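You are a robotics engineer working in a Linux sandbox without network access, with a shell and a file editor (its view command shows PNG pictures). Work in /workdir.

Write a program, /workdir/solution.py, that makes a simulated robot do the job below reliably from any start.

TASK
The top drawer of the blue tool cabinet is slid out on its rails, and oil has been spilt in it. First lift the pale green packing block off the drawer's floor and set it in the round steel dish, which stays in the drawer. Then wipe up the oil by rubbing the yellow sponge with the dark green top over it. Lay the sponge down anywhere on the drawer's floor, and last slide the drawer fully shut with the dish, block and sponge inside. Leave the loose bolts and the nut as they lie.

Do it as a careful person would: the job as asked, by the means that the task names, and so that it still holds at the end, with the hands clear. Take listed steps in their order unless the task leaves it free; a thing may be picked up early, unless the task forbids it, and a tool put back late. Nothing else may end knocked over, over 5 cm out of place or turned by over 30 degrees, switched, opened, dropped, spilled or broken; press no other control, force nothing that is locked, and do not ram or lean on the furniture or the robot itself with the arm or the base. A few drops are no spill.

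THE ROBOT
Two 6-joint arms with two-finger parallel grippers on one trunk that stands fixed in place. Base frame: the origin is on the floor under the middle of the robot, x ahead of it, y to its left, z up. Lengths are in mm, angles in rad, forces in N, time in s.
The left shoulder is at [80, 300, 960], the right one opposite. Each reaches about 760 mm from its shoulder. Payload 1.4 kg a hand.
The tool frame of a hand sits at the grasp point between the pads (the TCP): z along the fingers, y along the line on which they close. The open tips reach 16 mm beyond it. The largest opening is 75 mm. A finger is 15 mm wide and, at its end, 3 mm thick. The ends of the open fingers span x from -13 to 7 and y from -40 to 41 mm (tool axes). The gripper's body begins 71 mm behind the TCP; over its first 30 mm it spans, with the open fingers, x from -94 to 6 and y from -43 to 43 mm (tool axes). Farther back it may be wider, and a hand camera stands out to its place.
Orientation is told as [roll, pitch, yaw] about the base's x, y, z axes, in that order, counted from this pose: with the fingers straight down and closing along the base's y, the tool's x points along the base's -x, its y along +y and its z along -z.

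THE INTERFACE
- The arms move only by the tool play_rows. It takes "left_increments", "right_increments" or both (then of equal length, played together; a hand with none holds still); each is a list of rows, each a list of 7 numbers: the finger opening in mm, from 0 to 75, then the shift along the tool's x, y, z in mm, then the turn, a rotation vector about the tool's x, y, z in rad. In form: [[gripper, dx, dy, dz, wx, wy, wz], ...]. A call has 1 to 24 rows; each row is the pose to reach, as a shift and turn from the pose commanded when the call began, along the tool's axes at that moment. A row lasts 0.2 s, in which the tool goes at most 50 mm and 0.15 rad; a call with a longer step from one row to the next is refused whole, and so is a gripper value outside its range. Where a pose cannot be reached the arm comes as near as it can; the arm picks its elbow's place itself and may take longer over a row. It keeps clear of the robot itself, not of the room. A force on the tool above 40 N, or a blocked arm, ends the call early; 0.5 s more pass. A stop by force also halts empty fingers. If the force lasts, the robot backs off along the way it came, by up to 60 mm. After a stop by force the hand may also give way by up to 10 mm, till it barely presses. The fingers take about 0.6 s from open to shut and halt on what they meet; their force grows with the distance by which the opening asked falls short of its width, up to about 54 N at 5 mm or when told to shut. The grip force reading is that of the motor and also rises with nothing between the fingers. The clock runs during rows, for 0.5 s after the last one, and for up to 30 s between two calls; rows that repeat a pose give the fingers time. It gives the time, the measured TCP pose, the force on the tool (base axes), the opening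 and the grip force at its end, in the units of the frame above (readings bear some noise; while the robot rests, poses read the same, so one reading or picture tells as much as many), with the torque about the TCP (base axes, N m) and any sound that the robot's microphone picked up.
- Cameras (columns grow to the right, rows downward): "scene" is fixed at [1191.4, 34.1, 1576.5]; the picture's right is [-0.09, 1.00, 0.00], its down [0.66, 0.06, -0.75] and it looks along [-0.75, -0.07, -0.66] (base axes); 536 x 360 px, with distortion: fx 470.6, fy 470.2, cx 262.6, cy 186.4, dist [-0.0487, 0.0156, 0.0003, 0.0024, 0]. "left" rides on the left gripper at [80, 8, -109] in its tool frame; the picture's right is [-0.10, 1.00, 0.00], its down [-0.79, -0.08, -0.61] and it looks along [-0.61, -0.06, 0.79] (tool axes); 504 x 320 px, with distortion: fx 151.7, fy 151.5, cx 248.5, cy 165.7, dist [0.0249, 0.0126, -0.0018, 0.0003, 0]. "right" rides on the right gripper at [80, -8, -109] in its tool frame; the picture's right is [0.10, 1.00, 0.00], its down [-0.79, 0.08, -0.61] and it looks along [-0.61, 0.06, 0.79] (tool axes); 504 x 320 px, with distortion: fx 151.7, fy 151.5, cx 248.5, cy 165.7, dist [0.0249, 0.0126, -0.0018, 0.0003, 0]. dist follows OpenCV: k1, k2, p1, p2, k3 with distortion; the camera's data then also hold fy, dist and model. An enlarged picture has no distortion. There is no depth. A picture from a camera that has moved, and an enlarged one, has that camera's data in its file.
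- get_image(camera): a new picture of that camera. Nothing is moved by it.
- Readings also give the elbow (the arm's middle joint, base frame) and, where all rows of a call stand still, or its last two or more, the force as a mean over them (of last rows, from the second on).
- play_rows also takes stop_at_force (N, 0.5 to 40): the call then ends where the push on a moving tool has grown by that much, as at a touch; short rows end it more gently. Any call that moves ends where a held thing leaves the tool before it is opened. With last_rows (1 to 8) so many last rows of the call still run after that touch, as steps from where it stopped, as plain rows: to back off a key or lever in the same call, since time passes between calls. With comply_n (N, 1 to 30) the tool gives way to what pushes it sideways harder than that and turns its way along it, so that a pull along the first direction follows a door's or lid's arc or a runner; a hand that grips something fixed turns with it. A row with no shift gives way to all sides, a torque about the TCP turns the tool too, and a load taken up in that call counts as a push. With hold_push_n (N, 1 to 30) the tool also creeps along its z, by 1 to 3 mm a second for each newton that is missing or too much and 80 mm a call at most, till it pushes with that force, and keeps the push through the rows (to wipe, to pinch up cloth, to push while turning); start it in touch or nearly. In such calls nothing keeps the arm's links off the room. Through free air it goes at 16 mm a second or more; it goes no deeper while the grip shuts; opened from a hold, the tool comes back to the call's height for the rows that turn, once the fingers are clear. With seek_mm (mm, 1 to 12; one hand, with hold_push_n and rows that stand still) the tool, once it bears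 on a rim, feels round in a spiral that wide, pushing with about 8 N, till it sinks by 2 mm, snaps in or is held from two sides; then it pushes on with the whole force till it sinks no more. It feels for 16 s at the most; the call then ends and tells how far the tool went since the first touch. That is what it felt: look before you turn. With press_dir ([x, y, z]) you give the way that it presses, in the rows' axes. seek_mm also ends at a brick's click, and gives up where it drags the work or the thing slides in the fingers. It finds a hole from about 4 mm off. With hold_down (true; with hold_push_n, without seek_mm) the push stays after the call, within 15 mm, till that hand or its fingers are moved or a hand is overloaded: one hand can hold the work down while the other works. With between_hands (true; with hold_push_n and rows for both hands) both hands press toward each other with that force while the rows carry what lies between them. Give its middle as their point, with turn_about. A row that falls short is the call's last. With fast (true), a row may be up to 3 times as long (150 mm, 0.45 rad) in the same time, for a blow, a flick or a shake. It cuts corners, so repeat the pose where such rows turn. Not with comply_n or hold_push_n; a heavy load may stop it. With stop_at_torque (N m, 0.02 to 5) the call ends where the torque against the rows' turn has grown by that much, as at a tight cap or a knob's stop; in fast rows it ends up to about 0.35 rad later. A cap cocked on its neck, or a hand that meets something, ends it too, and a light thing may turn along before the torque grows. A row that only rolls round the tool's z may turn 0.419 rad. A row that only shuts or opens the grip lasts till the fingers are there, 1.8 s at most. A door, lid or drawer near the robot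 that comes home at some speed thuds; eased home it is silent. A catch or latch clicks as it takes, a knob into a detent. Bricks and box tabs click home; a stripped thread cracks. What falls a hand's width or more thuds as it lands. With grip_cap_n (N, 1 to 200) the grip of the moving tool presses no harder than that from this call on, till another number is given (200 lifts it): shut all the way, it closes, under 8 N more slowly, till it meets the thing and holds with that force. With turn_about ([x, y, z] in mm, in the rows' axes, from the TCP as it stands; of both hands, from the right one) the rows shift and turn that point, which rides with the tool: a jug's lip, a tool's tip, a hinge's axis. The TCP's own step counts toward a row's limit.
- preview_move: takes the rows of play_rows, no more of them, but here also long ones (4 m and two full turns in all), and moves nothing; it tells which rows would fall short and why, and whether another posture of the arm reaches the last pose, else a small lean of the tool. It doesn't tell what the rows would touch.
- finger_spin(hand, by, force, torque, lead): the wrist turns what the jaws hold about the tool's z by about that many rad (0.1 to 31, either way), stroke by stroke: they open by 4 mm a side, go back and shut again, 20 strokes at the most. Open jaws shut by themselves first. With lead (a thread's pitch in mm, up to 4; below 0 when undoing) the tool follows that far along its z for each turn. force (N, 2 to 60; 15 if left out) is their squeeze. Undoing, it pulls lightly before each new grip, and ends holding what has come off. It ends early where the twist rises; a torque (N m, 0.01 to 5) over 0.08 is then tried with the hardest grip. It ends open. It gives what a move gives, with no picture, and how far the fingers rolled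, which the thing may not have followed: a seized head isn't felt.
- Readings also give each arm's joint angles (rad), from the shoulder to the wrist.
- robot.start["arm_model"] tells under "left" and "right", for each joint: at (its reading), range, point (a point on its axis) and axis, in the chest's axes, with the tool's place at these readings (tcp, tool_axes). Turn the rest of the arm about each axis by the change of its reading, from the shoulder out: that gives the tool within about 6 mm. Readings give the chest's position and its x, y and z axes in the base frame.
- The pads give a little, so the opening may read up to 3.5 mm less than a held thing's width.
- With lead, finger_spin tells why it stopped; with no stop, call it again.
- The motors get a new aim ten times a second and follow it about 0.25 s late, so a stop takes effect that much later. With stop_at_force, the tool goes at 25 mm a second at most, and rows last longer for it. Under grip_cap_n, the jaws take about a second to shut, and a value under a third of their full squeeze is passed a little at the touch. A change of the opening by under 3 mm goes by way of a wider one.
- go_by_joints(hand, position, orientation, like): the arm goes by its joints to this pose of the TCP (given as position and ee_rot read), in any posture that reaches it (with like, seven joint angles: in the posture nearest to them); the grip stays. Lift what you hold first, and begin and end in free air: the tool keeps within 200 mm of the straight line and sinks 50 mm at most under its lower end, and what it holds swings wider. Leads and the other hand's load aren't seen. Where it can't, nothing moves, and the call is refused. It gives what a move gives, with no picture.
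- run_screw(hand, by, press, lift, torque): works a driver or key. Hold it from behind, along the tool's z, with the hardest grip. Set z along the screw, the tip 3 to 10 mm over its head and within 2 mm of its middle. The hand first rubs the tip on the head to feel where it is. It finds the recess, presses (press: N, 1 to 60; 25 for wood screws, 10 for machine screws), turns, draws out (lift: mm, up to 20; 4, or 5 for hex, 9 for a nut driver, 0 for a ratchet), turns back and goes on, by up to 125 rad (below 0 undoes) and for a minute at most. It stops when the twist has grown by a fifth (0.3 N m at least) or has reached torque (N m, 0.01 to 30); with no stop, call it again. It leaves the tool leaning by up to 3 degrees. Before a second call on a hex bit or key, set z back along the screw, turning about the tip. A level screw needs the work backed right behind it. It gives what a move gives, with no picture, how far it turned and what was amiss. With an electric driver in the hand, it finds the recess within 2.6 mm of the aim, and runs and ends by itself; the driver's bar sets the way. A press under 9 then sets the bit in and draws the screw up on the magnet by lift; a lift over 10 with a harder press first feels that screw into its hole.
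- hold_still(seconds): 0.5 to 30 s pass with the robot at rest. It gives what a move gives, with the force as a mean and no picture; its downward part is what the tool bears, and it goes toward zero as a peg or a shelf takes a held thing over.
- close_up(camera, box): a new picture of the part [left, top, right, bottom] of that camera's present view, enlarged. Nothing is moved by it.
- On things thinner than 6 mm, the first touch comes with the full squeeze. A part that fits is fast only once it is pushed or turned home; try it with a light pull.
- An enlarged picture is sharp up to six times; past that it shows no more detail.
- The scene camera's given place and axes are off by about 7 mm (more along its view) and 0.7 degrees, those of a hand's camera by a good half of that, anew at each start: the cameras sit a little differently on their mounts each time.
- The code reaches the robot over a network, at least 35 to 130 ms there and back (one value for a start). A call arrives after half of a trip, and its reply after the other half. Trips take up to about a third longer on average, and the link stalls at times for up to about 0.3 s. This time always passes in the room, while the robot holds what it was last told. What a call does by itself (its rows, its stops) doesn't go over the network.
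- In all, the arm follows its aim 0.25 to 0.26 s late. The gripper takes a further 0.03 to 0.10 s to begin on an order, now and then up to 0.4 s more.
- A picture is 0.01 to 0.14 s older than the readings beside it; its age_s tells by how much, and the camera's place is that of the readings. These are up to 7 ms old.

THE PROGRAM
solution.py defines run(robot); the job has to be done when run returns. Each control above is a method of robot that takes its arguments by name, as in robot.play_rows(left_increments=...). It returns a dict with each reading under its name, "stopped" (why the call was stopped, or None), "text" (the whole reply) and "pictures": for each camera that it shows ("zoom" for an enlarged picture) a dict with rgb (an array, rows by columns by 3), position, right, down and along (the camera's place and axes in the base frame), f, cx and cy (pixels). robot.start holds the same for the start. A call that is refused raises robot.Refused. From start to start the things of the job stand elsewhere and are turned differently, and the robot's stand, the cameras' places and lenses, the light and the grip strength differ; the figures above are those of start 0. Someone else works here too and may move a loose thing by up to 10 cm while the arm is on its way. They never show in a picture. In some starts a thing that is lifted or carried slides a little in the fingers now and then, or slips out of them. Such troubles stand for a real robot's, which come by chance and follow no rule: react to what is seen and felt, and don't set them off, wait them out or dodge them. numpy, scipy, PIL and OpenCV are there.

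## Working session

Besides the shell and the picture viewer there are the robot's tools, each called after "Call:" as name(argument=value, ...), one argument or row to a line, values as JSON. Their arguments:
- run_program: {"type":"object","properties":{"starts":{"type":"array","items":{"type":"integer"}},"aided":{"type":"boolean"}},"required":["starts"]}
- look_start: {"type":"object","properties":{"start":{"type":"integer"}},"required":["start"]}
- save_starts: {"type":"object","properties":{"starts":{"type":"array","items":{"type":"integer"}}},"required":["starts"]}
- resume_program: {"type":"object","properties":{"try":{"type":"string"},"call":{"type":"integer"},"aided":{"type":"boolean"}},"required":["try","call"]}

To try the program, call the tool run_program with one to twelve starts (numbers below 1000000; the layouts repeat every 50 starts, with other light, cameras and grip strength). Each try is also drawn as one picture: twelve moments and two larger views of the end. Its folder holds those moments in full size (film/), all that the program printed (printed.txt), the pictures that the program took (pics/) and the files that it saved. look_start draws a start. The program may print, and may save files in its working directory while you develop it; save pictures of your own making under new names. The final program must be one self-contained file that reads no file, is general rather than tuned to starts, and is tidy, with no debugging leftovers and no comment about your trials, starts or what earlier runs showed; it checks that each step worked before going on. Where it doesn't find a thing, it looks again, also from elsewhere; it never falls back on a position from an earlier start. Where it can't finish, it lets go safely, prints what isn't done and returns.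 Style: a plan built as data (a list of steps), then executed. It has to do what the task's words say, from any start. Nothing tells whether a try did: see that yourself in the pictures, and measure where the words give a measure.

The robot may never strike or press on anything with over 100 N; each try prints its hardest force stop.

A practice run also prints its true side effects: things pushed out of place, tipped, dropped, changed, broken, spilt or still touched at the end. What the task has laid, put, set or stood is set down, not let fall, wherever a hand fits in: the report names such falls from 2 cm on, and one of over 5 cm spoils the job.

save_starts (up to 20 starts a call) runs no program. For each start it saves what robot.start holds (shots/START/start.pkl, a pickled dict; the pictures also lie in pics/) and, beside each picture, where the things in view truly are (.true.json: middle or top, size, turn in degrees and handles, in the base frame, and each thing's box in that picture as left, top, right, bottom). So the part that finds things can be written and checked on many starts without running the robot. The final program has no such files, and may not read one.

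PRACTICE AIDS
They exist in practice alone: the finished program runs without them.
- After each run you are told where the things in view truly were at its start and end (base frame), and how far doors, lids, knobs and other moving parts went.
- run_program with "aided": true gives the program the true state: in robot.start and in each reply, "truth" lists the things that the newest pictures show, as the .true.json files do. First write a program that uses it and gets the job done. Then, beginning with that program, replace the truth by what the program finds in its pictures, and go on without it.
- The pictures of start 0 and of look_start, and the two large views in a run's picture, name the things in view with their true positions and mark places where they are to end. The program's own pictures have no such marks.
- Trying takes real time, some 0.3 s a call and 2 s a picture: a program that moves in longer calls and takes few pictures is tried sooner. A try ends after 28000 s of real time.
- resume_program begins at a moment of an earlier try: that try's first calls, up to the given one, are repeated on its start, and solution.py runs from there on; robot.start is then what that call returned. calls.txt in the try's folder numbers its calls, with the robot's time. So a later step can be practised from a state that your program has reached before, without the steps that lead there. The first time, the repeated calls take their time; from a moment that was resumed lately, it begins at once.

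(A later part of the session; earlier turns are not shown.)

```bash
cd /workdir/dev; wc -l kin.py geo.py see.py arm.py plan.py job.py trace.py; cat job.py
```

```text
   89 kin.py
  114 geo.py
  367 see.py
  187 arm.py
  388 plan.py
  469 job.py
   66 trace.py
 1680 total


DROPS = 25
LEVEL_WIDTH, WIDTH_LOSS = 38.7, 17.0


class Site:
    """What the cameras have shown of the drawer and of the things in it."""

    def __init__(self, robot, hands):
        self.robot, self.hands = robot, hands
        self.drawer, self.correction, self.view = None, (np.zeros(3), np.zeros(3)), None
        self.things, self.dish, self.in_scene = {}, None, set()
        self.floor, self.oil = None, None
        self.spill, self.zone, self.wet, self.rounds = None, False, False, 0
        self.tried, self.disputed = [], {}

    def obstacles(self, without=None):
        posts = [] if self.floor is None else self.floor.posts(self.drawer)
        for name, thing in self.things.items():
            length, width, height = thing.size
            if name != without:
                ends = thing.world(np.outer([-0.5, 0.5], [length - width + 5, 0, 0]))
                posts += [(x, y, 0.6 * width, height) for x, y, _ in ends]
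        if self.dish is not None and without != "block":
            posts.append((*self.dish[:2], DISH_RADIUS, DISH_HEIGHT + 3))
        return Obstacles(self.drawer, self.dish, posts)

    def free_floor(self, name, points):
        """How far these points of the floor are from the walls and from all things but one."""
        return np.minimum(self.obstacles(name).distance(points + 6 * UP), np.linalg.norm(points - self.dish, axis=-1) - DISH_RADIUS)

    def scene_view(self):
        view = View(self.robot.get_image(camera="scene")["pictures"]["scene"])
        for hand in self.hands:
            view.cover(hand.outline(), 10)
        return view

    def find_drawer(self):
        found = find_drawer(self.scene_view())
        if found is not None:
            self.drawer, *self.correction = found
        return found is not None

    def look(self):
        """Take in the drawer and whatever the scene camera shows in it."""
        self.view = self.scene_view().corrected(*self.correction)
        slid = find_slide(self.view, self.drawer)
        if abs(slid - self.drawer.slid) > 4:
            self.drawer.slid = slid
        self.in_scene = {name for name in ("dish", *SIZES) if self.drawer.slid < 200 and self.sight(name, self.view)}

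    def sight(self, name, view, tcp=None):
        """Note where a view shows a thing. If that hasn't moved since a closer look disputed how it lies, the closer look holds."""
        found = find_dish(view, self.drawer) if name == "dish" else find_thing(view, self.drawer, name, tcp)
        if found is None:
            return False
        if name == "dish":
            self.dish = found
        elif self.dish is not None and np.linalg.norm(found.centre - self.dish) < DISH_RADIUS:
            self.things[name] = find_thing(view, self.drawer, name, tcp, DISH_BASE) or found
        elif name in self.disputed and np.linalg.norm(found.centre - self.disputed[name][0]) < 6:
            self.things[name] = self.disputed[name][1]
        else:
            self.things[name] = found
            self.disputed.pop(name, None)
        return True

    def surveys(self, spots):
        """Views from a hand's camera above each of these spots in turn."""
        for spot in spots:
            hand, pos, rot, ease = plan_survey(self.hands, self.obstacles(), spot)
            if ease > 25:
                hand.opening = OPEN
                hand.go(self.obstacles(), pos, rot, margin=35, within=15)
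                view, tcp = hand.view(), hand.pos
                hand.park(self.obstacles())
                yield view, tcp

    def floor_spots(self):
        return self.drawer.world([[80 - self.drawer.slid / 2, v, FLOOR] for v in (0, -190, 190)])

    def locate(self, name):
        """Make sure of a thing's place, from above if the scene camera doesn't show it."""
        if name not in self.in_scene and not any(self.sight(name, *seen) for seen in self.surveys(self.floor_spots())):
            raise Setback(f"the {name} is not to be seen")

    def map_floor(self, view):
        rim = about_z(np.arange(16) * np.pi / 8)[:, :, 0] * DISH_RADIUS + self.dish
        solids = [np.vstack([rim, rim + DISH_HEIGHT * UP])]
        solids += [thing.world(corners([-0.5, -0.5, 0], [0.5, 0.5, 1]) * thing.size) for thing in self.things.values()]
        return FloorMap(view, self.drawer, solids)

    def find_oil(self):
        """Bring up to date which cells of the floor are oily; those that don't show count as they were last seen."""
        spots = self.floor_spots() if self.spill is None else [self.floor.points(self.spill, self.drawer).mean(0)]
        for view, _ in itertools.chain([(self.view, None)], self.surveys(spots)):
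            floor = self.map_floor(view)
            spill = None if self.rounds else floor.spill()
            if spill is not None and (self.spill is None or (spill & self.spill).sum() > spill.sum() / 3):
                self.spill = spill if self.spill is None else self.spill | spill
                self.zone, self.wet = self.zone | floor.near(spill, 20), self.wet | spill
            if self.spill is not None:
                floor.sort_out(self.zone)
                self.wet = floor.traces(self.zone) | (self.wet & ~(floor.shown & (self.rounds > 0)))
                self.floor, self.oil = floor, floor.points(self.wet, self.drawer)
                if not self.rounds or (self.wet & ~floor.shown).sum() < max(DROPS, (self.wet & floor.shown).sum()):
                    return
        if self.spill is None:
            raise Setback("the oil is not to be seen")


class Job:
    def __init__(self, robot):
        self.hands = [Hand(robot, side) for side in ("left", "right")]
        self.site = Site(robot, self.hands)
        self.hand, self.hold = None, None
        self.ready, self.pushed_home, self.tugs = False, False, 0

    def stand_back(self):
        """Set down what is held, take the hands away and look."""
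        for hand in self.hands:
            if hand.load is not None:
                if hand.width > 4:
                    hand.touch_down()
                self.release()
        if self.site.drawer is not None:
            for hand in self.hands:
                if hand.pos[2] < FLOOR + 60 and not hand.parked:
                    hand.withdraw(Obstacles(self.site.drawer, self.site.dish))
                hand.park(self.site.obstacles())
        if self.ready:
            self.site.look()

    def get_ready(self):
        if not self.site.find_drawer():
            for hand in self.hands:
                hand.line(np.minimum(hand.pos + 80 * UP, [np.inf, np.inf, 1100]))
            raise Setback("the drawer is not to be seen")
        for hand in self.hands:
            hand.park(self.site.obstacles())
            hand.calibrate(self.site.obstacles())
        self.ready = self.site.find_drawer()

    def is_ready(self):
        return self.ready

    def resight(self, name, tolerance, gain=1.0):
        """Look at a thing with the hand's camera, and tie the hand's readings to where it shows."""
        hand, known = self.hand, self.site.things[name]
        seen = find_thing(hand.view(), self.site.drawer, name, hand.pos, near=known.centre)
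        if seen is None:
            return None
        if seen.axes[:, 0] @ known.axes[:, 0] < 0:
            seen.axes = about_z(np.pi) @ seen.axes
        change = seen.centre - known.centre
        alike = seen.axes[:, 0] @ known.axes[:, 0] > np.cos(0.35) and seen.size[2] == known.size[2]
        if not alike and np.linalg.norm(change) < 50:
            self.site.disputed[name] = self.site.disputed.get(name, [known.centre])[0], seen
        if not alike or np.linalg.norm(change) > tolerance:
            raise Setback(f"the {name} no longer lies as it did")
        hand.register(gain * change)
        known.axes = seen.axes
        return np.linalg.norm(change)

    def reach(self, name, hand, hold, ease):
        """Bring the open fingers just above a thing, guided by the hand's camera."""
        if ease < SAFE:
            raise Setback(f"no hand has room at the {name}")
        self.hand, self.hold, hand.opening = hand, hold, max(hold.opening, PEEK)
        thing, obstacles = self.site.things[name], self.site.obstacles(name)
        height = thing.size[2] - hold.offset[2] + tip_depth(hold.axes, hand.opening) + 11
        pos, rot = hold.at(thing.centre, thing.axes)
        self.site.tried.append((hand.side, thing.centre, rot))
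        hand.go(self.site.obstacles(), hand.standoff(obstacles, pos, rot, height + 28), rot)
        if self.resight(name, 32) is None:
            raise Setback(f"the hand's camera doesn't show the {name}")
        pos, rot = hold.at(thing.centre, thing.axes)
        if hand.kin.inverse(pos, rot)[1] < -0.04:
            raise Setback(f"the {name} lies farther off than it seemed")
        hand.go(obstacles, pos + (height + 12) * UP, rot, margin=10)
        for gain in (1.0, 0.7, 0.5):
            pos, rot = hold.at(thing.centre, thing.axes)
            hand.settle(pos + height * UP, rot)
            if (self.resight(name, 18, gain) or 0) < 2.5:
                break
        self.site.disputed.pop(name, None)
        return hold.at(thing.centre, thing.axes)

    def drag(self, name, way, stroke=None):
        """Press the fingertips on a thing and take it along the floor."""
        press = PRESSES[name]
        plan, goals = plan_drag(self.hands, self.site, name, way, stroke or press.stroke)
        if not goals:
            raise Setback(f"no hand can move the {name} from where it lies")
        pos, rot = self.reach(name, *plan)
        self.hand.grip(press.opening)
        self.hand.settle(pos + (press.depth + 4) * UP, rot, 2)
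        self.hand.touch_down()
        if self.hand.pos[2] < pos[2] - 9:
            raise Setback(f"the fingers missed the {name}")
        self.hand.slide(goals, rot, press.force)
        self.stand_back()
        self.site.locate(name)

    def reopen(self):
        """Draw the drawer out again after work in it has made it slide."""
        out = self.site.drawer.axes[:, 0]
        hand, pos, rot, ease = plan_pull(self.hands, self.site)
        if ease > SAFE:
            hand.opening = 0.0
            hand.go(self.site.obstacles(), pos + 50 * UP, rot)
            hand.settle(pos, rot, 4)
            hand.line(pos + (self.site.drawer.slid + 50) * out, rot, step=3)
            hand.line(hand.pos - 40 * out, rot, step=6)
            self.stand_back()

    def free_sponge(self, corner, inward):
        """Pinch the sponge's loose end, and work its caught corner up the wall and off the top with a gentle, swaying pull."""
        site = self.site
        if self.tugs == 3:
            raise Impasse("the sponge is stuck fast in the drawer's wall")
        pos, rot = self.reach("sponge", *plan_pinch(self.hands, site))
        hand, self.tugs = self.hand, self.tugs + 1
        hand.line(pos + 8 * UP, rot, step=5)
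        hand.settle(pos, rot, 2)
        hand.touch_down()
        hand.play([hand.pos] * 8, push=8)
        hand.grip(0.0)
        level = hand.pos[2]
        hand.rise(45, 45)
        for stroke in range(20):
            rising, level, pull = hand.pos[2] > level + 12, hand.pos[2], -min(7 + 1.5 * stroke, 20)
            with contextlib.suppress(Setback):
                if rising:
                    hand.line(*plan_tug(hand, site, corner, inward), step=3.5, push=pull)
                else:
                    hand.play(hand.pos + np.outer(10 * np.sin(np.arange(1, 13) * np.pi / 6), np.cross(UP, inward)), push=pull)
            if hand.pos[2] > FLOOR + 235:
                break
        with contextlib.suppress(Setback):
            if hand.pos[2] > FLOOR + 235:
                self.drape_sponge()
            else:
                hand.line(pos + 30 * UP, rot, step=5)
        hand.touch_down()
        self.release()
        self.stand_back()

    def drape_sponge(self):
        """Lower a sponge that hangs by a corner slantwise, so that it comes to lie flat."""
        hand, site = self.hand, self.site
        hand.load = self.hold.load(SIZES["sponge"])
        pos, rot, _ = plan_aside(hand, self.hold, site, site.drawer.world([30, 130, FLOOR]), 30)
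        above = hand.standoff(site.obstacles("sponge"), pos - rot @ self.hold.axes.T @ self.hold.offset * LEVEL, rot, 80)
        hand.go(site.obstacles("sponge"), np.r_[above[:2], FLOOR + 225], rot, within=40)
        hand.line(above, rot, step=10)
        hand.line(pos + 4 * UP, rot, step=5)

    def fetch(self, name):
        """How a hand can take a thing for its work, after moving it to a roomier place if need be; else None."""
        site = self.site
        for moves_left in range(6, -1, -1):
            if site.drawer.slid > 14:
                self.reopen()
                site.locate(name)
            site.find_oil()
            thing = site.things[name]
            if thing.size[2] > thing.size[1]:
                sides = thing.world(np.array([[0, -70, 0], [0, 70, 0]]))
                self.drag(name, np.array([thing.centre, sides[site.free_floor(name, sides).argmax()]]))
                continue
            snag = find_snag(site) if name == "sponge" else None
            if snag is not None:
                self.free_sponge(*snag)
                site.locate(name)
                continue
            grasps = Grasps(self.hands, site, name)
            if not grasps.options:
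                return None
            plan, roomy = grasps.best()
            way = plan_route(site, name, grasps.prospects) if moves_left and not roomy else []
            if len(way) < 2:
                return plan if plan[2] >= SAFE else None
            if name == "block":
                site.zone = site.zone | site.floor.near(site.floor.along(way, site.drawer), 35)
            self.drag(name, way)

    def close_on(self, name, pos, rot):
        """Lower the fingers round a thing and close them."""
        hand = self.hand
        hand.line(pos + 8 * UP, rot, step=5)
        hand.settle(pos + (4 if name == "block" else 0) * UP, rot, 2)
        if name == "block":
            hand.touch_down()
        if hand.pos[2] > pos[2] + 14:
            raise Setback(f"the fingers didn't get down beside the {name}")
        hand.load = self.hold.load(SIZES[name])
        hand.grip(0.0, GRIPS[name].force)
        if hand.width < GRIPS[name].width:
            raise Setback(f"the fingers have no good hold on the {name}")

    def release(self):
        self.hand.load = None
        self.hand.grip(self.hold.opening)

    def pick_block(self):
        """The block's sloping sides slip from all but a level grip, which is the one that reads widest."""
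        plan = self.fetch("block")
        if plan is None:
            raise Setback("no hand can take the block to the dish")
        pos, rot = self.reach("block", *plan)
        leans, lean, misfit = np.linspace(-0.11, 0.11, 23), 0.0, 0.0
        for tries_left in range(4, -1, -1):
            self.close_on("block", pos, turn(lean * np.cross(rot[:, 1], UP)) @ rot)
            if self.hand.width > LEVEL_WIDTH - 0.45 or not tries_left:
                break
            misfit += (self.hand.width - LEVEL_WIDTH + WIDTH_LOSS * np.abs(leans - lean)) ** 2
            lean = leans[misfit.argmin()]
            self.release()
        self.hand.rise(25)
        if self.hand.width < LEVEL_WIDTH - 2:
            raise Setback("the block is slipping")

    def place_block(self):
        hand, site = self.hand, self.site
        for _ in range(4):
            pos, rot, _ = plan_block_place(hand, self.hold, site)
            gap, room = hand.clearance(site.obstacles("block"), pos + 4 * UP, rot, 48.0)
            if gap < SAFE - 3 or room < -0.08:
                raise Setback("the hand has no room in the dish")
            hand.go(site.obstacles("block"), pos + (DISH_HEIGHT - DISH_BASE + 16) * UP, rot, margin=14)
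            dish = find_dish(hand.view(), site.drawer, site.dish)
            if dish is None:
                dish = find_dish(site.scene_view().corrected(*site.correction), site.drawer, site.dish)
            if dish is None:
                raise Setback("the dish is not to be seen")
            change = dish - site.dish
            if np.linalg.norm(change) < 15:
                break
            site.dish = dish
        hand.settle(pos + change + (DISH_HEIGHT - DISH_BASE + 10) * UP, rot, 3)
        hand.line(pos + change + 8 * UP, rot, step=6)
        hand.touch_down()
        self.hold.opening = min(hand.width + 14, OPEN)
        self.release()

    def block_in_dish(self):
        self.site.locate("dish")
        self.site.locate("block")
        return np.linalg.norm(self.site.things["block"].centre - self.site.dish) < DISH_FLOOR - 20

    def wipe_oil(self):
        """Wipe with the sponge in the fingers, or under the fingertips where no grip on it reaches all of the oil."""
        plan = self.fetch("sponge")
        for action in (self.rub, self.shove_sponge_aside) if plan is None else (lambda: self.pick_sponge(plan), self.wipe, self.lay_sponge):
            action()

    def pick_sponge(self, plan):
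        self.close_on("sponge", *self.reach("sponge", *plan))
        self.hand.rise(18)
        if self.hand.width < 22:
            raise Setback("the sponge is slipping")

    def wipe(self):
        hand, obstacles = self.hand, self.site.obstacles("sponge")
        lanes, rot, ease = plan_wipe(hand, self.hold, self.site)
        if ease < SAFE - 12:
            raise Setback("the hand has no room over the oil")
        for start, end in [*lanes, *lanes[-2::-1]]:
            hand.go(obstacles, start + 16 * UP, rot, margin=12, within=6)
            hand.line(start + 2 * UP, rot, step=5)
            hand.touch_down()
            hand.line(np.r_[end[:2], hand.pos[2]] + 10 * (end - start) / np.linalg.norm(end - start), rot, step=8)
            hand.rise(20, 20)
        self.site.rounds += 1

    def lay_sponge(self):
        hand = self.hand
        pos, rot, ease = plan_aside(hand, self.hold, self.site, hand.pos - hand.rot @ self.hold.axes.T @ self.hold.offset, 100)
        if ease < SAFE:
            raise Setback("there is no free place for the sponge")
        hand.go(self.site.obstacles("sponge"), pos + 14 * UP, rot, margin=12)
        hand.line(pos + 4 * UP, rot, step=5)
        hand.touch_down()
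        self.release()

    def shift_sponge(self, appeal):
        for _ in range(4):
            way = plan_route(self.site, "sponge", appeal)
            if np.linalg.norm(way[0] - way[-1]) < 40:
                break
            self.drag("sponge", way)

    def rub(self):
        site = self.site
        zigzag = np.concatenate([lane[::1 if index % 2 else -1] for index, lane in enumerate(wipe_lanes(site, *LANE_TRIMS[0]))])
        self.shift_sponge(lambda cells: 25 - np.linalg.norm(cells - zigzag[0], axis=1))
        self.drag("sponge", np.vstack([site.things["sponge"].centre, zigzag, zigzag[-2::-1]]), np.inf)
        site.rounds += 1

    def shove_sponge_aside(self):
        self.shift_sponge(lambda cells: 12 + out_of_sight(self.site, cells, self.site.things["sponge"].axes))

    def oil_gone(self):
        self.site.locate("sponge")
        self.site.find_oil()
        return self.site.rounds > 0 and len(self.site.oil) < DROPS * self.site.rounds ** 2

    def push_drawer(self):
        """Push on the handle, slowly at the first touch and at the last, until the drawer goes no farther."""
        drawer, out = self.site.drawer, self.site.drawer.axes[:, 0]
        hand, pose_at, ease = plan_push(self.hands, self.site)
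        if ease < SAFE:
            raise Setback("no hand can follow the drawer in")
        self.site.tried.append((hand.side, drawer.origin, pose_at(0)[1]))
        hand.opening, first, home = 0.0, drawer.slid, pose_at(TRAVEL)[0]
        hand.go(self.site.obstacles(), *pose_at(first - 45), within=3)
        for _ in range(30):
            slid = TRAVEL - (hand.pos - home) @ out
            stride = np.clip(TRAVEL - 35 - slid, 10, 40)
            pos, rot = pose_at(slid + stride)
            astray = np.clip((hand.pos - pos) @ drawer.axes, [0, -9, -9], [0, 9, 9])
            hand.line(pos + drawer.axes @ astray, rot, step=5 if slid < first + 10 else 1 + stride / 5)
            gain = TRAVEL - (hand.pos - home) @ out - slid
            self.pushed_home = slid > TRAVEL - 25 and gain < 4
            drawer.slid = TRAVEL if self.pushed_home else np.clip(slid + gain, first, TRAVEL)
            if self.pushed_home:
                break
        hand.line(hand.pos + 60 * out, hand.rot)

    def drawer_shut(self):
        return self.pushed_home and self.site.drawer.slid > TRAVEL - 25


Step = collections.namedtuple("Step", "aim actions done tries")

PLAN = [
    Step("find the open drawer", [Job.get_ready], Job.is_ready, 3),
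    Step("set the packing block in the dish", [Job.pick_block, Job.place_block], Job.block_in_dish, 12),
    Step("wipe up the oil and lay the sponge down", [Job.wipe_oil], Job.oil_gone, 10),
    Step("slide the drawer shut", [Job.push_drawer], Job.drawer_shut, 3),
]


def carry_out(job, step, troubles):
    """Work at a step until a look shows it done; the hands are empty and clear at each look."""
    for tries_left in range(step.tries, -1, -1):
        try:
            job.stand_back()
            if step.done(job):
                return True
            for action in step.actions if tries_left else []:
                action(job)
        except troubles as trouble:
            print(f"Trying to {step.aim}: {trouble}")
        except Impasse as reason:
            print(f"Unable to {step.aim}: {reason}")
            break
    return False


def run(robot):
    job = Job(robot)
    for index, step in enumerate(PLAN):
        if not carry_out(job, step, (Setback, robot.Refused)):
            print("Not done: " + "; ".join(left.aim for left in PLAN[index:]))
            return
    print("The job is done.")
```

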